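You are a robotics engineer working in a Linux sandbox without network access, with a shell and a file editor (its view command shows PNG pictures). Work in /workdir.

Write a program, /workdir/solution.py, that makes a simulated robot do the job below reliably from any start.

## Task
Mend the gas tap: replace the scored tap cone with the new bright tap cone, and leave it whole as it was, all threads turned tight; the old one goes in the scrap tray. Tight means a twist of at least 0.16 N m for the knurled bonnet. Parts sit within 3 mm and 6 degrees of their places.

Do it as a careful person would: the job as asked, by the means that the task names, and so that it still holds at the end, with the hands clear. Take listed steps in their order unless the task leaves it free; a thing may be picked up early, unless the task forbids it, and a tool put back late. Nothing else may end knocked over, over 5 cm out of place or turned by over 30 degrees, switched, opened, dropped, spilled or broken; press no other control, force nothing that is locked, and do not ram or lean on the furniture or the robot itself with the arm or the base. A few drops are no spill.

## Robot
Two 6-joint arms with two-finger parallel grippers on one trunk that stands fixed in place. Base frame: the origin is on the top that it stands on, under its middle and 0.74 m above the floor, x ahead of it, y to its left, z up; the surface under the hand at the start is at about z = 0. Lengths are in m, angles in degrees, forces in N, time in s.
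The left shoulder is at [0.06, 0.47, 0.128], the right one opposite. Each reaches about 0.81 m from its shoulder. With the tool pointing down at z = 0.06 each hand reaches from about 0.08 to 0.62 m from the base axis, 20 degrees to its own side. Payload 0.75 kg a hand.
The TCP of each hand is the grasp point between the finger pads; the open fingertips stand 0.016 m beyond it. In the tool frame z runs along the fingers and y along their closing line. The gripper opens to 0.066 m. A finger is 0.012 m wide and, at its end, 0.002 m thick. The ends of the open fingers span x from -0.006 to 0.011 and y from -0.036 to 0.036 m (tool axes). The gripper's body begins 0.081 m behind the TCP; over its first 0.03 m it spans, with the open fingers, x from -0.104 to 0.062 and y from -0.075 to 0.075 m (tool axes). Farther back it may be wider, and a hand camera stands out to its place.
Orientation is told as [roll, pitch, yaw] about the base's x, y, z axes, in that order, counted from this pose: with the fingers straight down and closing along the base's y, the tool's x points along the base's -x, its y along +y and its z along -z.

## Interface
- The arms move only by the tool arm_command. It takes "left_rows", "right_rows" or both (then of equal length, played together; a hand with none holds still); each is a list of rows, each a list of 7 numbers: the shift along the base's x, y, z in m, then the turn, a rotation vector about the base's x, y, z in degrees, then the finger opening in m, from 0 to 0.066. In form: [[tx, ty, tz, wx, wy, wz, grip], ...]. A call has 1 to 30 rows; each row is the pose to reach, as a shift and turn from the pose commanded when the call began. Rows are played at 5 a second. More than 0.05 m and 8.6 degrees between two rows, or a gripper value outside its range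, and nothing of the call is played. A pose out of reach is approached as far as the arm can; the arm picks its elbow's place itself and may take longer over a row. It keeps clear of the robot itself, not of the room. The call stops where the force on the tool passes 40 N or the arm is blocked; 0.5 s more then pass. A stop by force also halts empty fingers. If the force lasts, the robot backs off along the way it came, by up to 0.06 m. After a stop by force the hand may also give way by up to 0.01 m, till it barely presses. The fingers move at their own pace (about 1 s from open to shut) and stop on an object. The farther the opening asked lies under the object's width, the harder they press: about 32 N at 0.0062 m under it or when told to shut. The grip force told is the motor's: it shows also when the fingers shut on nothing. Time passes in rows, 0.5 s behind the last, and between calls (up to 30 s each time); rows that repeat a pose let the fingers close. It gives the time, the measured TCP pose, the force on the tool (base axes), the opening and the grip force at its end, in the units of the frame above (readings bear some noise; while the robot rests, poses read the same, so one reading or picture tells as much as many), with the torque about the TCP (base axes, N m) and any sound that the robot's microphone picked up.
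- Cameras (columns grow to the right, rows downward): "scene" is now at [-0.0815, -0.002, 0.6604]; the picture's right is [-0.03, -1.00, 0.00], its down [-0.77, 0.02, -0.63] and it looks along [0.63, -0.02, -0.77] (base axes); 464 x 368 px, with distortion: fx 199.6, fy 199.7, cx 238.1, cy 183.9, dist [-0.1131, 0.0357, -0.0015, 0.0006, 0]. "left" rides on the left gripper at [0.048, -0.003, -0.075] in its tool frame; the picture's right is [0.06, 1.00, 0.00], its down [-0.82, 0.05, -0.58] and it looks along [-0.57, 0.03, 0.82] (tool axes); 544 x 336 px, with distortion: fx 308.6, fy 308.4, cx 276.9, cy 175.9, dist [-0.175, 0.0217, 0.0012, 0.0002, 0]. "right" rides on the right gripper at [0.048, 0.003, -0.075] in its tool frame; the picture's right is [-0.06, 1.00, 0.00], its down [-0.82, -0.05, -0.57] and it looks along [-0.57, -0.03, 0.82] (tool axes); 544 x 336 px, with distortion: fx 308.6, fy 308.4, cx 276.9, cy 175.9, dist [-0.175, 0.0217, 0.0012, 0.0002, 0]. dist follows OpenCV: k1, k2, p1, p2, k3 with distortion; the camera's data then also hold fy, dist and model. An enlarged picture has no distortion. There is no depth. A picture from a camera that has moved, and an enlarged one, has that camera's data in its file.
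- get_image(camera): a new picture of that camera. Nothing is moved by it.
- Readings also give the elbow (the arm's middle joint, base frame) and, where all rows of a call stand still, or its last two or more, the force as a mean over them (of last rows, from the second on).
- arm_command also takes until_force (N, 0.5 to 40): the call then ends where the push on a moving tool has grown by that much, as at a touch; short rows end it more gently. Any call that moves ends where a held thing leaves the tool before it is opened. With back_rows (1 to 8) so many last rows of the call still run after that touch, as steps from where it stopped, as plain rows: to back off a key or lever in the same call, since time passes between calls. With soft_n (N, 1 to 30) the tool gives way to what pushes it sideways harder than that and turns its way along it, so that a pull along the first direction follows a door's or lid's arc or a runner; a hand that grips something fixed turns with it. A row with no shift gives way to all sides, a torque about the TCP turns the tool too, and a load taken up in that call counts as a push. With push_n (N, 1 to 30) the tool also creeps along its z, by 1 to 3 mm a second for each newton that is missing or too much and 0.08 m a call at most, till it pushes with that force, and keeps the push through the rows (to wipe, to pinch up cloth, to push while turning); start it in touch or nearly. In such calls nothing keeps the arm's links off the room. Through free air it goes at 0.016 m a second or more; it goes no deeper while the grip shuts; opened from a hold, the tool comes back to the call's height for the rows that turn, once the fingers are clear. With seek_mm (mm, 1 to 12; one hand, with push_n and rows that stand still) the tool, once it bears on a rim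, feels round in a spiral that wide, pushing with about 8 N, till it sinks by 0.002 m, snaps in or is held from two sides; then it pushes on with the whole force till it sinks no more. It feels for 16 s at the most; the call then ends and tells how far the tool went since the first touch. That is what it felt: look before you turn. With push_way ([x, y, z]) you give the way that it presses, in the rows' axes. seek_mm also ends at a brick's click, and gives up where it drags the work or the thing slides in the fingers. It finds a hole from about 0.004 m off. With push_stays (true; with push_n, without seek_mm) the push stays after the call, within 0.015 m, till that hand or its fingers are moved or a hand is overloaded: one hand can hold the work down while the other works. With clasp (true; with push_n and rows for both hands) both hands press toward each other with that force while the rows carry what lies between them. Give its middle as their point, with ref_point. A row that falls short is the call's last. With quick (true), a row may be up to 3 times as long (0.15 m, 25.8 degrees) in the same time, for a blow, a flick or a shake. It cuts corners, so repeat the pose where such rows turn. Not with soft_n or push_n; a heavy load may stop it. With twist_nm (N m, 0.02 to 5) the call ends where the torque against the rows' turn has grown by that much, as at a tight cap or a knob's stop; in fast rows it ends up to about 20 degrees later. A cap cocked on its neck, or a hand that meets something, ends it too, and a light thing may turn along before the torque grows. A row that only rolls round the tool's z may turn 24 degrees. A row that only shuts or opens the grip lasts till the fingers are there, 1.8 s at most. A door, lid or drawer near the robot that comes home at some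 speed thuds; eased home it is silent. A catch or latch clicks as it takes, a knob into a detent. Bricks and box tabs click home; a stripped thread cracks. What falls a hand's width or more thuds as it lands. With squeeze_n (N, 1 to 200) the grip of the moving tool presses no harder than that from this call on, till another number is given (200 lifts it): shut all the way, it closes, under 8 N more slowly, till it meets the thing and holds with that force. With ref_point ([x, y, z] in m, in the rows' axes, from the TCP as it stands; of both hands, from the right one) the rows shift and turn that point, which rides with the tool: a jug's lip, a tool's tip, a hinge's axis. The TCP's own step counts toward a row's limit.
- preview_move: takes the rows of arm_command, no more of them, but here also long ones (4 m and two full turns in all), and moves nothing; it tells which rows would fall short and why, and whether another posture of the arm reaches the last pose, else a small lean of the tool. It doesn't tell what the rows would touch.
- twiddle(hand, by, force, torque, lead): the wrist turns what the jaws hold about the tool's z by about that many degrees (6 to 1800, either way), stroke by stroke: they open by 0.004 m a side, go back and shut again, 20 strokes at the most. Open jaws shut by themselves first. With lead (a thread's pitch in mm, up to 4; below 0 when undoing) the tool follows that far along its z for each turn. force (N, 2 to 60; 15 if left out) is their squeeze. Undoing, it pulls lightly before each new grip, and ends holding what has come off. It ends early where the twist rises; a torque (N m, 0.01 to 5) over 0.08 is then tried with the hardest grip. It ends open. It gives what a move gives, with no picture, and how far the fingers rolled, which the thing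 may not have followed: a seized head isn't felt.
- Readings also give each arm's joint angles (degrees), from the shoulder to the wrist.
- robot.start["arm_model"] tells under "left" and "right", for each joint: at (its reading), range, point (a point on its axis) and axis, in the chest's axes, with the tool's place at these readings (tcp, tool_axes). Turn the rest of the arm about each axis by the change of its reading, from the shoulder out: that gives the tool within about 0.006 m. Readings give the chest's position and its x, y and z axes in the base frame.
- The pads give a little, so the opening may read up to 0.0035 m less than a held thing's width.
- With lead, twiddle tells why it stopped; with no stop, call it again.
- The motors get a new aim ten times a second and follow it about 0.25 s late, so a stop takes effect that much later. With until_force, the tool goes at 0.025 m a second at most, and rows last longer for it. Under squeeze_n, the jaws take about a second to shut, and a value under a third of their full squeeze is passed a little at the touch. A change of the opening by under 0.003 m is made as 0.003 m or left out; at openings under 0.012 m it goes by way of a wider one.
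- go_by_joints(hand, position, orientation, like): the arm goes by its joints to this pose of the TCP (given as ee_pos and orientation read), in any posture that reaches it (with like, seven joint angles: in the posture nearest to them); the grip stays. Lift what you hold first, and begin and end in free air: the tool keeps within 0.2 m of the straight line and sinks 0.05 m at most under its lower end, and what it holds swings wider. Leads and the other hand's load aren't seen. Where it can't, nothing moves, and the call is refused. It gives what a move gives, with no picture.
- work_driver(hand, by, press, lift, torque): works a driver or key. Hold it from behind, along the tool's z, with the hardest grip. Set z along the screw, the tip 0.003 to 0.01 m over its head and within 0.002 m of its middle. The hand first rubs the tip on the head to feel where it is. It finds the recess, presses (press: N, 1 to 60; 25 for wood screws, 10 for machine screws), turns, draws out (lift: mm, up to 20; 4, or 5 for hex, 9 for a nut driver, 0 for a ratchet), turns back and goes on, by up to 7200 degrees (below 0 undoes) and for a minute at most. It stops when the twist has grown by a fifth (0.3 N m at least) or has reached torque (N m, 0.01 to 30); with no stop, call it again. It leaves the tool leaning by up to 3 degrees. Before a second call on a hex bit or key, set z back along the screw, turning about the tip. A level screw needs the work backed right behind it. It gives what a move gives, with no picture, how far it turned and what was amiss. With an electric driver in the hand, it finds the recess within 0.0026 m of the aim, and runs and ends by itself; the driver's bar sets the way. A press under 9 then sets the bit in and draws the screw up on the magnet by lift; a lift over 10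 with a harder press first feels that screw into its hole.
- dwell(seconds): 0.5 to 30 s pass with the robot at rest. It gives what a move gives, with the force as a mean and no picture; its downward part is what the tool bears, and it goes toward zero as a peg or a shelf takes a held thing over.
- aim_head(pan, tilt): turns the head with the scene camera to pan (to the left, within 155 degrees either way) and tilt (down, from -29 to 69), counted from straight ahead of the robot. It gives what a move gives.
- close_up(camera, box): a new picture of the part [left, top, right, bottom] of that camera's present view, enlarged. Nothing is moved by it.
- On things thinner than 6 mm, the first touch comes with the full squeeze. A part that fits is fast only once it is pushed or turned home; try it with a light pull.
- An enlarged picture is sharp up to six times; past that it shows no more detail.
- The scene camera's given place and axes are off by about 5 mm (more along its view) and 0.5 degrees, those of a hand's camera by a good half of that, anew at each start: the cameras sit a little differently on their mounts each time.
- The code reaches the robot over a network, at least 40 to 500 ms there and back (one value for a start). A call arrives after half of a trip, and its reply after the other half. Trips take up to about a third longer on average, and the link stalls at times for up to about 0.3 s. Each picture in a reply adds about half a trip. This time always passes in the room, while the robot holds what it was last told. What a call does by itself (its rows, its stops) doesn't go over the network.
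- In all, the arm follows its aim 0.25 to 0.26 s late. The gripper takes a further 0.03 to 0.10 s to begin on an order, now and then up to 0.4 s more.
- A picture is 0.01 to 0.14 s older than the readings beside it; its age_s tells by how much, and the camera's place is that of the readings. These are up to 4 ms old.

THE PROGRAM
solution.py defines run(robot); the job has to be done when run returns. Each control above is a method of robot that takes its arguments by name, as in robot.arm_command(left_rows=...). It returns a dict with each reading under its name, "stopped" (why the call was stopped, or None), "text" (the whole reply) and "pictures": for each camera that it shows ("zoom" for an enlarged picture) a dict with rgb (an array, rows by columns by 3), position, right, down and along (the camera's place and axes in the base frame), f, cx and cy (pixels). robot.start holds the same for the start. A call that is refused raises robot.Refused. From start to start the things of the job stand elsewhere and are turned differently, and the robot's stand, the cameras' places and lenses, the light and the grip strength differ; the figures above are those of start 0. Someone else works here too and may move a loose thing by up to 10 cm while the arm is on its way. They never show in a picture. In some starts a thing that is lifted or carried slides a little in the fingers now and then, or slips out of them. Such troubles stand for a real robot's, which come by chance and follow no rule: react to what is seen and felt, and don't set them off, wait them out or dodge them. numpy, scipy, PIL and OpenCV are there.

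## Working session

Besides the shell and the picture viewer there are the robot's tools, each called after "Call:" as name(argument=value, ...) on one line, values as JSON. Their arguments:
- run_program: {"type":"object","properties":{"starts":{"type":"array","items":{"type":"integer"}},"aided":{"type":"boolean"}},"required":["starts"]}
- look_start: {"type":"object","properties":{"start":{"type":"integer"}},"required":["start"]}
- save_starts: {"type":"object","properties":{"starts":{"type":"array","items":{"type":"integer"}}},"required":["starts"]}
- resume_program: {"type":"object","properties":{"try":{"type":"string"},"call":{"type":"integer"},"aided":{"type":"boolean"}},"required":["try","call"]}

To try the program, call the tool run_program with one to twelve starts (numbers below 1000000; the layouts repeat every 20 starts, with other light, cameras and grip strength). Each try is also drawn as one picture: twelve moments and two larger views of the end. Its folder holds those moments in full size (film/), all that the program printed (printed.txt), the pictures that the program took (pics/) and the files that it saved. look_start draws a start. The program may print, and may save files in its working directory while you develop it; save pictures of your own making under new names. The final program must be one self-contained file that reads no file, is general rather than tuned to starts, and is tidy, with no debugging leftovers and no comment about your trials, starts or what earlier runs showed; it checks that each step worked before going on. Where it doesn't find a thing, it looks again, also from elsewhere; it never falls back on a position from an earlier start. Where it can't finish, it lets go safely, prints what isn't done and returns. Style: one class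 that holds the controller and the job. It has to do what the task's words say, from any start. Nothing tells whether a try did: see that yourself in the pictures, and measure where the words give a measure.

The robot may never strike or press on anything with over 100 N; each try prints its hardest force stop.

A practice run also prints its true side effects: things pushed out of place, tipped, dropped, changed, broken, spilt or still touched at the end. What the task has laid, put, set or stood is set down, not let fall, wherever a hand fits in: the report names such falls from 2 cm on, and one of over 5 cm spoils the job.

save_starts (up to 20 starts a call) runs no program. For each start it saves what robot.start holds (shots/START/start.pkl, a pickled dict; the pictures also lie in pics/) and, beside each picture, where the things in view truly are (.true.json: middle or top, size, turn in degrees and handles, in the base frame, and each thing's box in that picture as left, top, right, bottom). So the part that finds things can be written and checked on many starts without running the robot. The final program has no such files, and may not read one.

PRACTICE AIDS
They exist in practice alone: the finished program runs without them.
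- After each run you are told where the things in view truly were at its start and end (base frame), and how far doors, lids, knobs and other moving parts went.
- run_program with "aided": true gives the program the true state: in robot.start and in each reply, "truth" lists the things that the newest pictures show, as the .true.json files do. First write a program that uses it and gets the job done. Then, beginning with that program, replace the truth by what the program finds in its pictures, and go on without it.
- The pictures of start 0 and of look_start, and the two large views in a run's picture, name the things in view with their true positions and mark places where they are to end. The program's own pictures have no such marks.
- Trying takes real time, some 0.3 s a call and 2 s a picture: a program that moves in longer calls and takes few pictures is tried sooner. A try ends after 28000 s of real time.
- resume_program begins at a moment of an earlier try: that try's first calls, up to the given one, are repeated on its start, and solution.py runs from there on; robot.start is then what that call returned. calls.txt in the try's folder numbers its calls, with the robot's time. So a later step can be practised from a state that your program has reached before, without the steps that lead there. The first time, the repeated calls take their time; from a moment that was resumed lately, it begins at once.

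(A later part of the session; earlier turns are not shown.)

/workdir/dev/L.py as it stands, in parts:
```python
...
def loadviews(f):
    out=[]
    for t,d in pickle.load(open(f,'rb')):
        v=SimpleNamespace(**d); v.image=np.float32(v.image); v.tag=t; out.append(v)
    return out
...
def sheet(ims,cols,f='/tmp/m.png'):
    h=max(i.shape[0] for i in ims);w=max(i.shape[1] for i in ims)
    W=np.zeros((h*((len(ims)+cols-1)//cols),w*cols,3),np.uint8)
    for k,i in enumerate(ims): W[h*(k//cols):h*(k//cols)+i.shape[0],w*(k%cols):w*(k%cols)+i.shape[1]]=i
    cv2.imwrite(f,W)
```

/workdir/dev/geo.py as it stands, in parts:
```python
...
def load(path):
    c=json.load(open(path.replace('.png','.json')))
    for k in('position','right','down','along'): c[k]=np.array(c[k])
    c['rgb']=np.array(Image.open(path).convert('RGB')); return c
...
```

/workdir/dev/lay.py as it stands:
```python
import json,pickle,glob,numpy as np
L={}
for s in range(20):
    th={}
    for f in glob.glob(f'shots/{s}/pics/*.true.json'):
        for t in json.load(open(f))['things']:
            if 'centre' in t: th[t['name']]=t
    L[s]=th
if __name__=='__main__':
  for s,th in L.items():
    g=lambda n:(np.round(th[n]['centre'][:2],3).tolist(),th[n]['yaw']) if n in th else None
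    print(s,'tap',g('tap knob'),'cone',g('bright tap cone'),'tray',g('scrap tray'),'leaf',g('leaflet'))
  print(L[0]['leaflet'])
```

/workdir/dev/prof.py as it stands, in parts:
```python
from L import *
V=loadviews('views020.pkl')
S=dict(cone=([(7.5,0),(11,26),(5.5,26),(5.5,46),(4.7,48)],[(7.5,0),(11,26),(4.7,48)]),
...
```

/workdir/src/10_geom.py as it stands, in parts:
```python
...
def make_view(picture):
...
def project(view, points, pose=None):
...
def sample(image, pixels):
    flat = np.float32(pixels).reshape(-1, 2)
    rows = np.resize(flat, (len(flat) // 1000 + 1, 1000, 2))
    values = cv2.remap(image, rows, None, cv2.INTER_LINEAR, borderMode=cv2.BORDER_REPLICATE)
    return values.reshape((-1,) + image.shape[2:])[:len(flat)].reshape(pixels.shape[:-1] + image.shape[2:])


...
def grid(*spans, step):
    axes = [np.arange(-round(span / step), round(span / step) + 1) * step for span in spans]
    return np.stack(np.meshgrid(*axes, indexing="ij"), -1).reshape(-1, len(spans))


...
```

View /workdir/start0/pics/000_scene.png

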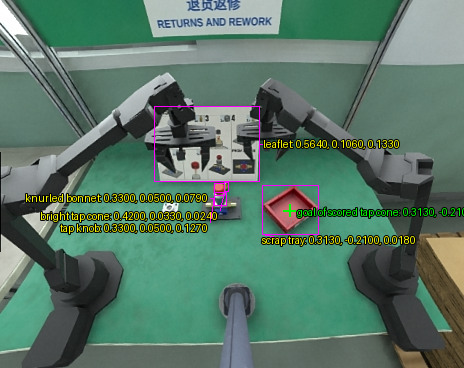

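```bash
cd /workdir; ls shots/0 shots/0/pics; cat shots/0/pics/*scene*.true.json | python3 -m json.tool | head -150; cat shots/0/pics/000_scene.json; ls runs/022_start8; cat runs/022_start8/log.txt | cut -c1-260 | head -120
```

```text
shots/0:
pics
start.pkl

shots/0/pics:
000_left.json
000_left.png
000_left.true.json
000_right.json
000_right.png
000_right.true.json
000_scene.json
000_scene.png
000_scene.true.json
{
    "time_s": 0.0,
    "things": [
        {
            "name": "bright tap cone",
            "centre": [
                0.42,
                0.033,
                0.024
            ],
            "size": [
                0.022,
                0.022,
                0.048
            ],
            "yaw": -86.0,
            "tilt": 0,
            "foot_top_z": [
                0.0,
                0.048
            ],
            "box": [
                224,
                182,
                228,
                191
            ]
        },
        {
            "name": "knurled bonnet",
            "centre": [
                0.33,
                0.05,
                0.079
            ],
            "size": [
                0.04,
                0.04,
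                0.039
            ],
            "yaw": -90.0,
            "tilt": 0,
            "foot_top_z": [
                0.06,
                0.099
            ],
            "box": [
                214,
                192,
                226,
                205
            ]
        },
        {
            "name": "tap knob",
            "centre": [
                0.33,
                0.05,
                0.127
            ],
            "size": [
                0.036,
                0.036,
                0.022
            ],
            "yaw": -90.0,
            "tilt": 0,
            "foot_top_z": [
                0.116,
                0.138
            ],
            "box": [
                214,
                183,
                224,
                195
            ]
        },
        {
            "name": "scrap tray",
            "top": [
                0.313,
                -0.21,
                0.006
            ],
            "size": [
                0.132,
                0.102
            ],
            "yaw": -57.0
        },
        {
            "name": "scrap tray",
            "centre": [
                0.313,
                -0.21,
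                0.018
            ],
            "size": [
                0.16,
                0.13,
                0.035
            ],
            "yaw": -57.0,
            "tilt": 0,
            "foot_top_z": [
                0.0,
                0.035
            ],
            "box": [
                262,
                185,
                318,
                234
            ]
        },
        {
            "name": "leaflet",
            "centre": [
                0.564,
                0.106,
                0.133
            ],
            "size": [
                0.42,
                0.193,
                0.265
            ],
            "yaw": -92.0,
            "tilt": 0,
            "foot_top_z": [
                0.0,
                0.265
            ],
            "box": [
                154,
                106,
                259,
                181
            ]
        }
    ]
}
{"position": [-0.0815, -0.002, 0.6604], "right": [-0.0257, -0.9997, 0.0], "down": [-0.7743, 0.0199, -0.6325], "along": [0.6323, -0.0162, -0.7746], "f": 199.6, "cx": 238.1, "cy": 183.9, "fy": 199.7, "dist": [-0.1131, 0.0357, -0.0015, 0.0006, 0], "model": "radial", "age_s": 0.105}calls.pkl
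calls.txt
film
film.png
log.txt
pics
printed.txt
solution.py
views.pkl
fingers 0.9861111111111112 [-1.68 -0.2  -0.97]
cal 1.0 114 dp [-0.83  5.1   1.4 ] dq [-0.68 -0.13 -0.05  1.12  1.36  1.43] [-1.69 -0.19 -0.98] [1.05 0.6 ] view [0. 0. 0.] [0. 0. 0.]
cal 0.89 131 dp [-0.1   0.28 -0.78] dq [-0.83  0.   -0.12  1.16  1.08  1.23] [-1.76 -0.19 -1.03] [-0.72  1.47] view [ 0.   -0.05 -0.05] [-0.  0. -0.]
cal 0.98 88 dp [ 0.3  -0.47  0.02] dq [-0.63 -0.12  0.06  1.2   1.05  1.44] [-1.77 -0.26 -1.04] [1.32 1.71] view [ 0.1  -0.07 -0.03] [-0.01 -0.01  0.01]
cal 0.98 102 dp [-0.05  0.32 -0.12] dq [-0.59 -0.27  0.32  1.22  0.91  1.47] [-1.78 -0.27 -1.06] [2.01 1.7 ] view [ 0.03  0.11 -0.03] [ 0.01 -0.    0.  ]
cal 1.0 94 dp [-0.11 -0.1  -0.11] dq [-0.38 -0.28  0.35  1.18  0.89  1.68] [-1.76 -0.17 -1.04] [3.17 2.5 ] view [-0.08 -0.17 -0.05] [-0.01  0.01 -0.01]
knob in 155:-0.6,-0.7(4) 145:0.1,-0.2(3) 140:0.6,0.1(2) 139:0.4,-0.1(2) 136:-0.4,1.2(3) 
knob shut t 29.8 p-tap [  1.94  -1.49 136.33] z [-0.1  -0.04] F [-4.5, 6.5, -0.4] M [-0.12, -0.09, -0.01] gap 0.0347 25.2  ['heard: pop']
knob up 143:0.8,0.0(-2) 146:1.0,0.5(-3) 154:0.9,0.5(-5) 159:-0.1,0.2(-4) 162:0.4,0.3(-5) 164:-0.1,0.4(-5) 166:0.5,0.3(-4) 
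knob down 49:-1.2,-0.4(4) 44:0.3,0.7(3) 39:0.9,0.5(2) 34:0.8,0.3(3) 30:-0.3,0.1(3) 27:0.3,0.2(3) 24:-0.4,0.1(3) 
knob down t 47.8 p-tap [-210.23   70.3    17.93] z [-0.06 -0.05] F [0.2, 0.7, 8.3] M [0.08, -0.02, 0.03] gap 0.0347 24.7  
knob open t 49.9 p-tap [-210.13   70.1    18.22] z [ 0.   -0.13] F [-0.2, 0.5, -0.2] M [0.06, 0.07, 0.04] gap 0.0657 0.0  
bonnet in 135:-0.3,-0.6(3) 128:-0.9,-0.6(2) 123:0.2,-0.6(2) 118:-0.3,0.3(2) 112:0.0,0.6(3) 108:1.0,0.1(3) 101:-0.4,0.4(2) 93:-1.4,0.2(-0) 92:0.1,0.6(4) 92:0.4,0.7(0) 92:-0.3,0.6(1) 93:1.0,0.3(-1) 93:1.9,0.0(-1) 89:-0.9,-0.9(2) 
bonnet shut t 71.6 p-tap [-0.37  0.27 90.35] z [-0.31  0.2 ] F [-3.0, 4.1, -1.0] M [-0.15, -0.2, 0.0] gap 0.0393 25.0  
   j -161.9 [('tap spindle', [0.0, 0.0, 106.0], -90.0, 0), ('knurled bonnet', [0.0, 0.0, 79.0], -90.0, 0)]
roll t 76.1 p-tap [-0.87 -0.03 90.84] z [-0.25 -0.03] F [5.8, -8.7, 6.0] M [0.13, 0.26, -0.08] gap 0.0393 24.5  
   j 157.4 [('tap spindle', [0.0, 0.0, 106.0], -90.0, 0), ('knurled bonnet', [0.0, 0.0, 81.0], -131.0, 0)]
roll t 87.8 p-tap [-0.87 -0.32 91.23] z [-0.2  -0.23] F [2.3, -2.1, 0.3] M [0.04, 0.14, -0.04] gap 0.0382 23.4  
   j 157.3 [('tap spindle', [0.0, 0.0, 106.0], -90.0, 0), ('knurled bonnet', [0.0, 0.0, 82.0], -177.0, 0)]
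roll t 99.3 p-tap [-1.17 -0.13 92.73] z [-0.22 -0.13] F [-3.1, 4.7, 0.2] M [-0.02, 0.13, -0.03] gap 0.0388 24.2  
   j 157.5 [('tap spindle', [0.0, 0.0, 106.0], -90.0, 0), ('knurled bonnet', [0.0, 0.0, 83.0], 144.0, 0)]
roll t 108.9 p-tap [-1.48  0.86 93.65] z [-0.38  0.05] F [-0.9, 0.9, 1.9] M [0.2, 0.12, -0.01] gap 0.0393 25.1  
   j 7.6 [('tap spindle', [0.0, 0.0, 106.0], -90.0, 0), ('knurled bonnet', [0.0, 0.0, 84.0], -47.0, 0)]
bonnet up 98:0.9,-0.4(-3) 101:0.6,-0.1(-5) 106:0.1,1.2(-6) 110:-0.9,1.2(-5) 116:1.0,-0.5(-4) 126:1.4,-0.5(-6) 132:0.1,-0.0(-5) 136:0.2,0.3(-5) 140:-0.3,0.4(-5) 146:0.4,-0.3(-4) 150:0.1,-0.2(-5) 156:-0.1,0.2(-5) 159:-0.5,0.2(-5) 162:0.2,0.1(-5) 162:0.4,0.0(-4) 
   j 7.5 [('tap spindle', [0.0, 0.0, 106.0], -90.0, 0), ('knurled bonnet', [1.0, -1.0, 159.0], -48.0, 0), ('scored tap cone', [0.0, 0.0, 68.0], -90.0, 0)]
bonnet down 54:-0.7,0.2(2) 49:-0.5,0.2(2) 43:0.2,0.2(2) 40:0.0,0.2(2) 37:-0.5,-0.3(1) 36:-0.0,-0.5(1) 
bonnet down t 134.9 p-tap [-230.26  -21.28   29.44] z [ 0.24 -0.08] F [-0.2, 0.2, 7.2] M [-0.1, 0.12, 0.01] gap 0.0393 25.2  
bonnet open t 137.0 p-tap [-231.15  -21.47   29.83] z [ 0.24 -0.07] F [-0.1, 0.4, -1.7] M [-0.05, 0.03, 0.03] gap 0.066 0.0  
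spindle in 139:-0.4,1.1(2) 133:-0.5,-0.2(2) 128:-0.7,-0.3(1) 119:-0.7,-0.2(1) 
spindle shut t 149.5 p-tap [  0.43  -1.16 120.42] z [-0.07  0.1 ] F [-0.2, 2.8, -0.1] M [-0.07, -0.04, 0.01] gap 0.0066 25.5  
spindle up 126:0.9,0.2(-5) 131:1.2,0.4(-4) 136:0.1,0.4(-5) 143:-0.6,0.1(-5) 147:0.1,-0.3(-5) 
spindle down 64:-0.8,0.5(2) 61:1.0,0.4(2) 57:0.1,0.3(4) 52:-0.6,0.4(4) 47:0.4,-0.3(4) 44:0.5,-0.5(3) 42:0.3,-0.6(4) 40:0.2,-0.2(3) 
spindle down t 165.8 p-tap [-140.14   99.62   36.76] z [ 0.07 -0.  ] F [-0.9, -0.6, 8.4] M [0.03, 0.04, 0.0] gap 0.0065 25.3  
spindle open t 167.9 p-tap [-139.94   99.31   37.06] z [-0.04 -0.2 ] F [-0.8, 0.5, -0.5] M [0.08, 0.11, 0.03] gap 0.0395 0.0  
spring in 106:-1.6,-0.1(1) 101:-1.0,0.4(2) 98:0.6,0.6(3) 93:0.0,0.0(4) 91:0.1,-0.1(4) 88:-0.3,0.1(2) 
spring shut t 181.2 p-tap [ 2.16 -2.11 87.4 ] z [ 0.31 -0.25] F [-1.2, 1.1, -0.9] M [-0.02, -0.1, 0.02] gap 0.0169 6.5  
spring up 89:1.0,-0.4(-6) 94:1.2,-0.2(-4) 99:0.0,-0.2(-5) 107:0.4,0.0(-2) 109:-0.2,0.3(-2) 115:0.5,0.5(-3) 118:0.2,0.7(-4) 
   j -1.6 [('tap spring', [2.0, 0.0, 108.0], -90.0, 0), ('scored tap cone', [-1.0, 0.0, 68.0], -89.0, 0)]
spring down 46:-0.6,0.8(3) 42:0.5,0.6(3) 36:0.8,0.4(4) 32:-0.4,-0.4(4) 27:0.1,-0.1(4) 24:-0.5,-0.0(3) 22:-0.5,0.0(3) 
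spring down t 199.2 p-tap [-179.57  169.49   16.35] z [ 0.07 -0.14] F [-0.4, 0.2, 6.9] M [0.02, 0.02, 0.0] gap 0.0169 6.9  
spring open t 201.3 p-tap [-179.16  169.21   16.64] z [ 0.22 -0.15] F [0.0, 0.4, -1.3] M [0.03, 0.08, 0.01] gap 0.0399 0.0  
cone in 113:-0.1,0.4(1) 108:-0.1,0.4(2) 103:-0.5,0.6(2) 97:0.5,-0.1(4) 93:0.1,-0.2(0) 
cone shut t 213.9 p-tap [ 1.75 -2.22 92.53] z [ 0.05 -0.05] F [1.0, -2.6, 0.7] M [-0.01, -0.02, 0.04] gap 0.0099 25.3  
cone up 97:1.3,-0.2(-5) 101:0.8,-0.6(-5) 104:0.9,-0.5(-4) 108:-0.2,-0.5(-5) 112:-0.6,-0.5(-5) 117:-0.0,-0.2(-5) 123:0.5,0.8(-5) 128:0.3,0.8(-6) 130:0.3,0.4(-4) 131:-0.0,0.2(-5) 133:-0.0,0.4(-5) 
   j -1.2 [('scored tap cone', [0.0, 1.0, 109.0], -89.0, 0)]
cone down 78:-1.4,-0.5(1) 73:-1.5,-0.7(2) 68:-0.5,-0.6(4) 64:-0.1,0.7(3) 60:-0.1,0.5(3) 56:-0.4,0.0(3) 54:-0.2,-0.3(3) 53:0.1,-0.4(3) 
cone down t 235.8 p-tap [-129.94  249.38   47.76] z [ 0.09 -0.12] F [1.5, -1.0, 6.1] M [0.07, 0.12, 0.0] gap 0.0099 24.9  
cone open t 237.9 p-tap [-129.63  249.27   48.06] z [ 0.15 -0.2 ] F [-0.5, 0.7, -0.9] M [0.1, 0.04, -0.02] gap 0.0399 0.1  
bright tap cone in 72:-0.6,-0.6(3) 66:-0.4,0.2(3) 59:-0.5,0.7(3) 54:0.2,0.5(3) 53:0.2,0.5(3) 50:-0.1,0.2(2) 
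bright tap cone shut t 251.5 p-tap [ 66.13 135.5   50.59] z [0.03 0.08] F [-2.8, 2.1, -0.7] M [-0.04, -0.01, -0.01] gap 0.01 25.1  
   j -1.4 [('bright tap cone', [0.0, 2.0, 108.0], 73.0, 1)]
bright tap cone insert 124:-0.3,-0.7(1) 118:-0.3,-0.9(2) 112:0.1,-0.3(1) 109:-0.4,-0.3(-1) 107:0.2,-0.1(2) 103:-0.1,0.1(2) 101:-0.7,-0.1(0) 101:1.6,0.3(-3) 96:-0.2,-0.2(-0) 
seated h 50.6 t 264.8 p-tap [ 0.64 -1.32 94.51] z [ 0.14 -0.36] F [-0.9, 1.4, 6.2] M [0.02, 0.05, 0.01] gap 0.0099 24.6  
off up 108:2.4,-0.7(-1) 115:0.6,-0.4(-4) 122:0.1,0.2(-3) 124:0.5,0.5(-3) 
   j -1.3 [('bright tap cone', [0.0, 0.0, 68.0], 73.0, 0)]
tap spring in 46:1.3,0.3(1) 41:-0.4,-0.5(3) 35:0.7,0.0(3) 31:0.3,-0.1(4) 24:0.6,0.5(4) 22:-0.7,0.6(3) 21:2.3,0.5(0) 22:0.9,0.2(-3) 19:0.6,-0.1(1) 
tap spring shut t 286.8 p-tap [-180.62  170.16   19.27] z [-0.17  0.18] F [0.9, -1.3, 0.3] M [0.16, 0.14, 0.02] gap 0.0164 6.8  
   j -1.5 [('bright tap cone', [0.0, 0.0, 68.0], 73.0, 0), ('tap spring', [1.0, 1.0, 108.0], -82.0, 1)]
tap spring insert 115:-1.1,0.4(1) 109:-1.1,-0.0(2) 104:-0.6,-0.2(2) 100:-0.4,-0.4(2) 96:-0.2,-0.1(3) 94:2.1,-0.1(2) 90:-0.0,-0.1(1) 
seated h 19.3 t 299.8 p-tap [ 1.15 -1.7  89.49] z [ 0.34 -0.47] F [-0.3, 0.1, 6.9] M [0.02, 0.09, 0.0] gap 0.0159 7.8  
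off up 100:0.3,-0.4(-4) 110:-0.1,1.0(-4) 119:1.3,-0.1(-2) 120:0.3,-0.0(-4) 
   j -1.0 [('bright tap cone', [0.0, 0.0, 68.0], 75.0, 0), ('tap spring', [0.0, 0.0, 77.0], -75.0, 0)]
tap spindle in 60:0.5,-0.5(3) 55:-0.2,-0.3(3) 50:-0.1,-0.2(4) 46:-0.6,0.2(3) 42:-0.2,0.9(3) 39:1.9,0.0(0) 36:-0.6,-0.0(3) 
tap spindle shut t 317.7 p-tap [-139.84   99.83   36.26] z [0.09 0.08] F [1.2, -3.3, -0.5] M [0.1, 0.08, 0.0] gap 0.0066 24.6  
   j -1.5 [('bright tap cone', [0.0, 0.0, 68.0], 75.0, 0), ('tap spring', [0.0, 0.0, 77.0], -75.0, 0), ('tap spindle', [1.0, -1.0, 126.0], -83.0, 0)]
tap spindle insert 134:-0.6,0.0(2) 130:-0.5,0.0(3) 127:-0.0,-0.2(2) 122:-0.3,-0.0(3) 
seated h 36.3 t 327.6 p-tap [  1.23  -2.06 119.31] z [ 0.06 -0.42] F [-0.5, 1.1, 7.3] M [0.02, 0.02, 0.0] gap 0.0066 24.6  
off up 129:0.7,0.2(-4) 142:0.8,-0.5(-4) 145:0.2,-0.6(-3) 148:0.9,-0.7(-4) 150:-0.3,1.0(3) 
   j -1.6 [('bright tap cone', [0.0, 0.0, 68.0], 75.0, 0), ('tap spindle', [1.0, 0.0, 106.0], -82.0, 0)]
knurled bonnet in 55:-0.0,0.2(3) 50:-0.4,0.6(2) 44:-0.3,0.6(3) 39:0.9,0.4(3) 34:-0.4,0.6(3) 31:-1.0,0.3(3) 30:0.5,0.7(1) 30:0.8,0.5(0) 28:0.4,0.4(0) 
knurled bonnet shut t 348.3 p-tap [-228.07  -22.09   27.75] z [ 0.15 -0.04] F [0.9, -0.3, 0.2] M [-0.14, 0.02, 0.0] gap 0.0389 24.8  
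   j -1.1 [('bright tap cone', [0.0, 0.0, 68.0], 75.0, 0), ('tap spindle', [1.0, 0.0, 106.0], -82.0, 0), ('knurled bonnet', [1.0, -1.0, 161.0], -32.0, 0)]
bonnet insert 156:-0.7,-0.1(2) 148:-1.7,-0.1(3) 145:-0.5,-0.2(1) 142:0.2,-0.4(1) 138:0.5,-0.4(2) 134:0.5,-0.2(1) 127:-0.3,-0.1(2) 117:-0.2,1.0(2) 109:-0.1,0.9(1) 105:-0.0,-0.4(0) 100:-0.6,-0.5(2) 98:-0.1,-0.4(2) 93:-0.8,-0.5(3) 
seated h 27.8 t 368.5 p-tap [-0.77  0.18 92.83] z [-0.12 -0.06] F [-1.4, 1.4, 7.4] M [-0.1, -0.05, -0.01] gap 0.0382 23.7  
   j 159.3 [('bright tap cone', [0.0, -1.0, 68.0], 75.0, 1), ('tap spindle', [1.0, -1.0, 106.0], -82.0, 1), ('knurled bonnet', [1.0, -1.0, 85.0], 124.0, 4)]
screw t 372.7 p-tap [-1.27  0.39 91.72] z [-0.01  0.05] F [-1.7, 0.6, 8.9] M [0.05, -0.09, 0.0] gap 0.0382 23.3  
   j -0.4 [('bright tap cone', [0.0, 0.0, 68.0], 75.0, 0), ('tap spindle', [0.0, -1.0, 106.0], -82.0, 0), ('knurled bonnet', [0.0, 0.0, 84.0], -36.0, 0)]
screw t 376.9 p-tap [-1.48  1.1  90.81] z [0.01 0.38] F [0.1, 0.6, 7.8] M [0.16, -0.02, 0.03] gap 0.0382 23.6  
   j -159.9 [('bright tap cone', [0.0, 0.0, 68.0], 75.0, 0), ('tap spindle', [0.0, -1.0, 106.0], -82.0, 0), ('knurled bonnet', [0.0, 0.0, 83.0], 164.0, 0)]
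screw t 388.7 p-tap [-1.68  1.32 91.17] z [0.49 0.07] F [-0.8, 0.5, 6.8] M [-0.06, -0.03, 0.06] gap 0.0393 25.0  
   j 0.5 [('bright tap cone', [0.0, 0.0, 68.0], 75.0, 0), ('tap spindle', [0.0, -1.0, 106.0], -82.0, 0), ('knurled bonnet', [0.0, 0.0, 82.0], 4.0, 0)]
screw t 392.9 p-tap [-0.87  0.53 90.23] z [ 0.75 -0.3 ] F [-1.2, 1.2, 8.6] M [-0.07, -0.07, 0.04] gap 0.0392 24.7  
   j -159.1 [('bright tap cone', [0.0, 0.0, 68.0], 75.0, 0), ('tap spindle', [0.0, -1.0, 106.0], -82.0, 0), ('knurled bonnet', [0.0, 0.0, 82.0], -155.0, 0)]
screw t 405.3 p-tap [-2.48  1.94 90.83] z [ 0.74 -0.21] F [-1.3, 2.8, 5.2] M [-0.19, -0.08, 0.01] gap 0.0382 23.5  
   j 1.5 [('bright tap cone', [0.0, 0.0, 68.0], 75.0, 0), ('tap spindle', [0.0, -1.0, 106.0], -82.0, 0), ('knurled bonnet', [0.0, 0.0, 81.0], 55.0, 0)]
screw t 409.5 p-tap [-0.16  0.24 90.09] z [ 1.11 -0.82] F [-0.1, 1.1, 7.4] M [0.0, 0.16, 0.02] gap 0.0382 23.4  
   j -157.9 [('bright tap cone', [0.0, 0.0, 68.0], 75.0, 0), ('tap spindle', [0.0, -1.0, 106.0], -82.0, 0), ('knurled bonnet', [0.0, 0.0, 80.0], -104.0, 0)]
screw t 421.5 p-tap [-1.67  1.26 89.28] z [ 1.23 -1.06] F [-1.8, 2.5, 7.0] M [-0.1, -0.14, 0.02] gap 0.0383 23.6  
   j 2.6 [('bright tap cone', [0.0, 0.0, 68.0], 75.0, 0), ('tap spindle', [0.0, -1.0, 106.0], -82.0, 0), ('knurled bonnet', [0.0, 0.0, 80.0], 89.0, 0)]
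screw t 424.3 p-tap [-1.76  0.87 88.26] z [ 1.38 -1.08] F [0.6, 0.2, 7.2] M [0.25, 0.39, 0.0] gap 0.0383 23.6  
   j -56.5 [('bright tap cone', [0.0, 0.0, 68.0], 75.0, 0), ('tap spindle', [0.0, -1.0, 106.0], -82.0, 0), ('knurled bonnet', [0.0, 0.0, 79.0], 28.0, 0)]
more t 425.1 p-tap [-1.66  0.86 88.27] z [ 1.25 -1.13] F [0.7, -1.7, 8.0] M [0.2, 0.15, 0.31] gap 0.0383 23.1  
   j -58.2 [('bright tap cone', [0.0, 0.0, 68.0], 75.0, 0), ('tap spindle', [0.0, -1.0, 106.0], -82.0, 0), ('knurled bonnet', [0.0, 0.0, 79.0], 26.0, 0)]
more t 425.9 p-tap [-1.66  0.85 88.18] z [ 1.12 -1.19] F [0.5, -2.4, 8.9] M [0.11, 0.16, 0.49] gap 0.0383 23.0  
   j -60.3 [('bright tap cone', [0.0, 0.0, 68.0], 75.0, 0), ('tap spindle', [0.0, -1.0, 106.0], -82.0, 0), ('knurled bonnet', [0.0, 0.0, 79.0], 24.0, 0)]
more t 426.8 p-tap [-1.66  1.16 88.08] z [ 1.18 -1.05] F [0.5, -0.8, 7.0] M [0.01, 0.2, 0.53] gap 0.0386 23.7  
   j -63.0 [('bright tap cone', [0.0, 0.0, 68.0], 75.0, 0), ('tap spindle', [0.0, -1.0, 106.0], -82.0, 0), ('knurled bonnet', [0.0, 0.0, 79.0], 24.0, 0)]
more t 427.6 p-tap [-1.46  1.35 87.69] z [ 1.08 -1.07] F [1.4, -3.1, 10.9] M [0.15, 0.32, 0.5] gap 0.039 25.2  
   j -66.5 [('bright tap cone', [0.0, 0.0, 68.0], 75.0, 0), ('tap spindle', [0.0, -1.0, 106.0], -82.0, 0), ('knurled bonnet', [0.0, 0.0, 79.0], 24.0, 0)]
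tap knob in 47:0.7,-0.7(3) 42:-0.3,0.2(4) 38:-0.4,0.3(3) 33:-0.4,0.9(3) 28:-0.1,0.7(4) 24:-0.2,0.7(3) 22:-0.7,0.7(2) 
tap knob shut t 446.0 p-tap [-210.64   71.81   21.29] z [ 0.12 -0.25] F [0.3, -0.4, 0.4] M [-0.19, -0.02, -0.02] gap 0.0344 25.4  
   j -1.4 [('bright tap cone', [0.0, 0.0, 68.0], 75.0, 0), ('knurled bonnet', [0.0, 0.0, 79.0], 24.0, 0), ('tap knob', [0.0, 0.0, 152.0], -70.0, 0)]
knob insert 158:-0.2,-0.6(3) 154:-0.7,-0.3(3) 145:-0.2,1.2(-3) 143:0.5,1.2(2) 143:0.3,1.2(0) 144:1.3,0.6(-2) 140:0.4,-0.1(4) 
press h 21.3 t 459.4 p-tap [ -0.26  -0.69 138.66] z [-0.45  0.45] F [0.1, -0.3, 5.8] M [0.04, 0.07, -0.02] gap 0.0347 25.0  
   j -1.1 [('bright tap cone', [0.0, 0.0, 68.0], 75.0, 0), ('knurled bonnet', [0.0, 0.0, 79.0], 24.0, 0), ('tap knob', [-1.0, 1.0, 128.0], -70.0, 1)]
press h 21.3 t 462.0 p-tap [  0.15  -1.08 138.24] z [-0.25  0.35] F [-2.3, 4.7, 5.0] M [-0.16, -0.08, -0.02] gap 0.0347 25.0  
   j -1.1 [('bright tap cone', [0.0, 0.0, 68.0], 75.0, 0), ('knurled bonnet', [0.0, 0.0, 79.0], 24.0, 0), ('tap knob', [0.0, 0.0, 128.0], -70.0, 1)]
press h 21.3 t 464.6 p-tap [  0.74  -2.07 137.08] z [ 0.28 -0.38] F [-0.8, 0.4, 10.4] M [0.04, 0.05, -0.02] gap 0.0347 24.5  
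   j -1.1 [('bright tap cone', [0.0, 0.0, 68.0], 75.0, 0), ('knurled bonnet', [0.0, 0.0, 79.0], 24.0, 0), ('tap knob', [1.0, -1.0, 127.0], -70.0, 1)]
press h 21.3 t 467.2 p-tap [  1.13  -2.54 137.09] z [ 1.03 -1.44] F [-1.7, 1.8, 10.3] M [-0.07, 0.01, 0.02] gap 0.0347 25.2  
   j -1.1 [('bright tap cone', [0.0, -1.0, 68.0], 75.0, 1), ('knurled bonnet', [0.0, 0.0, 79.0], 24.0, 0), ('tap knob', [1.0, -2.0, 127.0], -70.0, 2)]
press h 21.3 t 469.9 p-tap [  2.24  -3.8  137.04] z [ 2.28 -3.  ] F [-0.8, 2.0, 10.2] M [-0.18, -0.1, 0.04] gap 0.0347 25.0  
   j -1.1 [('bright tap cone', [0.0, 0.0, 68.0], 75.0, 0), ('knurled bonnet', [0.0, 0.0, 79.0], 24.0, 0), ('tap knob', [2.0, -3.0, 127.0], -70.0, 5)]
off up 143:-0.3,-0.2(-5) 151:-0.4,-0.2(-4) 158:0.2,-0.4(-4) 163:0.2,-0.3(-5) 
   j -1.1 [('bright tap cone', [0.0, 0.0, 68.0], 75.0, 0), ('knurled bonnet', [0.0, 0.0, 79.0], 24.0, 0), ('tap knob', [0.0, 0.0, 127.0], -70.0, 0)]
```

```bash
cd /workdir/dev; python3 - <<'E'
from L import *
V=loadviews('views020.pkl')
ims=[]
for i,v in enumerate(V):
    im=cv2.resize(np.uint8(v.image)[::-1,::-1,::-1],(400,247),interpolation=cv2.INTER_AREA); cv2.putText(im,f'{i} {v.tag}',(3,14),0,0.5,(0,255,255),1); ims.append(im); print(i,v.tag,v.size,v.focal,v.origin)
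sheet(ims,4)
E
```

```text
0 bonnet held [544 336] [308.6 308.4] [0.39 0.01 0.26]
1 spindle held [544 333] [602.2 602.2] [0.35 0.08 0.22]
2 spring [544 333] [607.8 607.8] [0.32 0.12 0.18]
3 spring [544 333] [585.7 585.7] [0.34 0.09 0.22]
4 spring held [544 333] [602.2 602.2] [0.35 0.08 0.2 ]
5 cone [544 333] [606.1 606.1] [0.32 0.12 0.18]
6 cone [544 333] [586.1 586.1] [0.34 0.09 0.22]
7 cone held [544 333] [596.3 596.3] [0.35 0.08 0.21]
8 seat [544 333] [605.7 605.7] [0.32 0.12 0.16]
9 seat [544 333] [584.9 584.9] [0.34 0.09 0.2 ]
10 tap spindle [544 333] [611.3 611.3] [0.2  0.22 0.15]
11 tap spring [544 333] [603.5 603.5] [0.16 0.28 0.15]
12 scored tap cone [544 333] [610.4 610.4] [0.19 0.35 0.15]
13 bright tap cone [544 333] [610.9 610.9] [0.38 0.23 0.15]
14 knurled bonnet [544 333] [608.7 608.7] [0.13 0.1  0.15]
15 tap knob [544 333] [603.5 603.5] [0.14 0.2  0.15]
```

View /tmp/m.png

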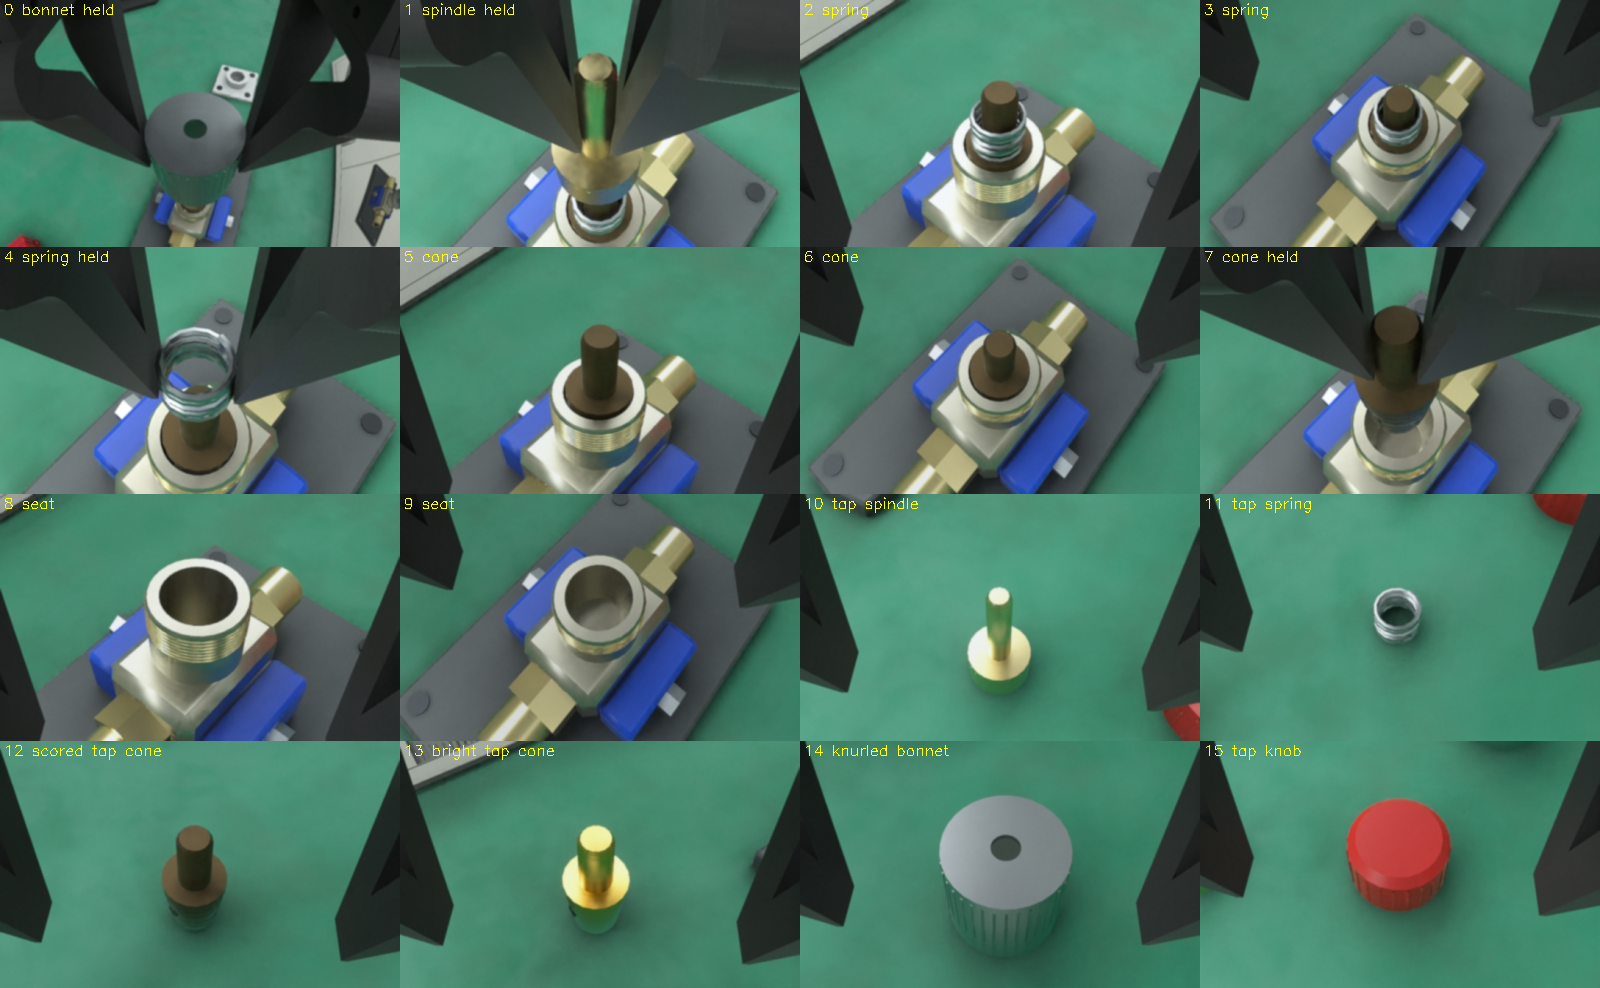

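```bash
cd /workdir/dev; ls ../runs/022_start8/pics | head -8; cat ../runs/022_start8/printed.txt | head -30; head -5 ../runs/022_start8/calls.txt | cut -c1-200; python3 - <<'E'
from L import *
from lay import *
import os; os.chdir('/workdir')
exec(open('dev/lay.py').read().split('if __name__')[0])
S=pickle.load(open('shots/0/start.pkl','rb'))
m=S['arm_model']['left']
for k in m: print(k,m[k])
for s in range(20):
    S=pickle.load(open(f'shots/{s}/start.pkl','rb')); out=[]
    for cam in ('scene','left','right'):
        v=make_view(S['pictures'][cam]); im=v.image
        r,g,b=np.moveaxis(im,2,0)+5; mat=(g>1.25*r)&(g>1.05*b)
        if cam=='scene':
            p=project(v,grid(.1,.3,0,step=.01)+(.2,0,0)); c=sample(im,p); c=np.median(c,0)
        else: c=np.median(im[mat],0)
        out.append('%s w%.2f b%.2f'%(c.round().astype(int),(c[0]-c[1])/(c[0]+c[1]),(c[2]-c[1])/(c[2]+c[1])))
    v=make_view(S['pictures']['scene'])
    k=sample(v.image,project(v,np.array([L[s]['tap knob']['centre']])+(0,0,.011)))[0]; t=sample(v.image,project(v,np.array([L[s]['scrap tray']['centre']])))[0]
    print(s,S['head pan, tilt'],v.origin,*out,k.round(),t.round())
E
```

```text
000_left.json
000_left.png
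000_right.json
000_right.png
000_scene.json
000_scene.png
007_left.json
007_left.png
1 0.8 s go_by_joints
2 2.8 s arm_command
3 3.5 s go_by_joints
4 6.7 s arm_command
5 9.5 s arm_command
at [59.86, 14.25, 0.0, 57.11, -0.01, 109.34, 59.8]
range [[-175.0, 175.0], [-104.0, 70.0], [0.0, 0.0], [2.0, 178.0], [-175.0, 175.0], [-105.0, 126.0], [-175.0, 175.0]]
point [[0.06, 0.47, -0.048], [0.06, 0.47, 0.0], [0.06, 0.47, 0.0], [0.1261, 0.3562, 0.2761], [0.2212, 0.1923, 0.3401], [0.2688, 0.1104, 0.372], [0.2681, 0.1115, 0.2673]]
axis [[0.0, 0.0, -1.0], [0.8648, 0.5021, 0.0], [0.0, 0.0, 0.0], [0.8648, 0.5021, 0.0], [-0.4757, 0.8195, -0.3196], [0.8648, 0.5021, 0.0002], [0.006, -0.0106, 0.9999]]
slides [False, False, False, False, False, False, False]
tcp [0.2677, 0.1125, 0.1723]
tool_axes [[-1.0, 0.0002, 0.0052], [0.0002, 0.9999, 0.0106], [-0.0052, 0.0106, -0.9999]]
0 [-1.5, 50.8] [-0.08 -0.    0.66] [ 80 155 126] w-0.32 b-0.10 [ 72 136 110] w-0.31 b-0.11 [ 88 148 120] w-0.25 b-0.11 [230. 117. 116.] [204. 114. 122.]
1 [-27.8, 40.8] [-0.08 -0.04  0.67] [ 85 162 133] w-0.31 b-0.10 [100 193 158] w-0.32 b-0.10 [ 90 164 137] w-0.29 b-0.09 [229. 105. 105.] [189.  92. 100.]
2 [-11.1, 60.8] [-0.09 -0.01  0.64] [ 82 160 131] w-0.32 b-0.10 [ 76 150 126] w-0.32 b-0.09 [ 83 140 115] w-0.26 b-0.10 [230. 108. 109.] [191. 104. 112.]
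3 [-12.3, 55.6] [-0.09 -0.02  0.65] [ 67 152 119] w-0.39 b-0.12 [ 77 142 116] w-0.30 b-0.10 [ 83 152 127] w-0.29 b-0.09 [220.  52.  48.] [186.  35.  50.]
4 [-31.0, 51.7] [-0.09 -0.04  0.66] [ 79 151 122] w-0.32 b-0.11 [ 87 158 127] w-0.29 b-0.11 [ 85 152 122] w-0.28 b-0.11 [157. 109.  99.] [156.  53.  59.]
5 [-18.2, 54.0] [-0.09 -0.02  0.66] [ 81 153 121] w-0.31 b-0.12 [ 75 140 111] w-0.30 b-0.11 [ 77 123 106] w-0.23 b-0.07 [239. 119. 116.] [166.  42.  51.]
6 [-10.0, 62.4] [-0.1  -0.01  0.65] [ 75 133 108] w-0.28 b-0.10 [ 89 155 125] w-0.27 b-0.11 [ 68 126  99] w-0.30 b-0.12 [209. 104. 104.] [177.  81.  90.]
7 [-6.1, 65.0] [-0.1  -0.01  0.64] [ 78 143 115] w-0.29 b-0.11 [ 90 165 133] w-0.29 b-0.11 [ 86 144 125] w-0.25 b-0.07 [213. 107. 105.] [193. 101. 106.]
8 [-1.6, 60.1] [-0.09 -0.    0.65] [ 87 162 131] w-0.30 b-0.11 [ 74 143 117] w-0.32 b-0.10 [ 82 153 121] w-0.30 b-0.12 [233. 121. 118.] [206. 111. 116.]
9 [9.2, 59.9] [-0.09  0.01  0.65] [ 78 153 128] w-0.32 b-0.09 [ 80 149 122] w-0.30 b-0.10 [ 94 172 142] w-0.29 b-0.09 [224. 108. 111.] [196. 107. 119.]
10 [2.7, 53.6] [-0.08  0.    0.66] [ 82 152 117] w-0.30 b-0.13 [ 76 141 112] w-0.30 b-0.11 [ 81 155 130] w-0.31 b-0.08 [242. 112. 106.] [217. 113. 114.]
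11 [0.6, 60.4] [-0.09  0.    0.65] [ 79 151 124] w-0.31 b-0.10 [ 72 139 113] w-0.32 b-0.10 [ 79 153 124] w-0.32 b-0.11 [224. 122. 123.] [198. 105. 115.]
12 [-26.3, 63.2] [-0.1  -0.03  0.64] [ 87 163 135] w-0.30 b-0.10 [ 92 164 133] w-0.28 b-0.11 [ 76 149 126] w-0.32 b-0.08 [243. 112. 111.] [209. 111. 120.]
13 [-18.0, 62.1] [-0.1  -0.02  0.65] [ 96 180 148] w-0.30 b-0.10 [ 87 159 127] w-0.29 b-0.11 [ 86 164 139] w-0.31 b-0.08 [247. 110. 108.] [234. 123. 131.]
14 [-24.7, 56.8] [-0.09 -0.03  0.65] [ 83 158 126] w-0.31 b-0.11 [ 81 162 136] w-0.33 b-0.09 [ 93 168 142] w-0.29 b-0.08 [231. 107. 103.] [206. 110. 114.]
15 [-2.6, 62.7] [-0.1  -0.    0.65] [ 77 146 119] w-0.31 b-0.10 [ 65 127 103] w-0.32 b-0.11 [ 91 168 139] w-0.30 b-0.09 [111. 114.  96.] [176. 100. 109.]
16 [-18.6, 54.8] [-0.09 -0.02  0.66] [ 84 160 128] w-0.31 b-0.11 [ 72 139 113] w-0.31 b-0.10 [ 84 154 124] w-0.29 b-0.11 [233. 111. 109.] [201. 111. 116.]
17 [3.4, 58.1] [-0.09  0.    0.65] [ 91 168 136] w-0.30 b-0.11 [ 88 156 125] w-0.28 b-0.11 [ 87 161 130] w-0.30 b-0.11 [243. 140. 137.] [220. 119. 126.]
18 [1.0, 38.0] [-0.07  0.    0.68] [ 63 125 102] w-0.33 b-0.10 [ 82 161 131] w-0.32 b-0.10 [ 83 158 128] w-0.31 b-0.11 [185.  90.  90.] [134.  40.  48.]
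19 [-13.4, 59.2] [-0.09 -0.02  0.65] [ 85 158 131] w-0.30 b-0.09 [ 81 147 119] w-0.29 b-0.11 [ 95 170 143] w-0.28 b-0.09 [241. 117. 118.] [207. 111. 121.]
```

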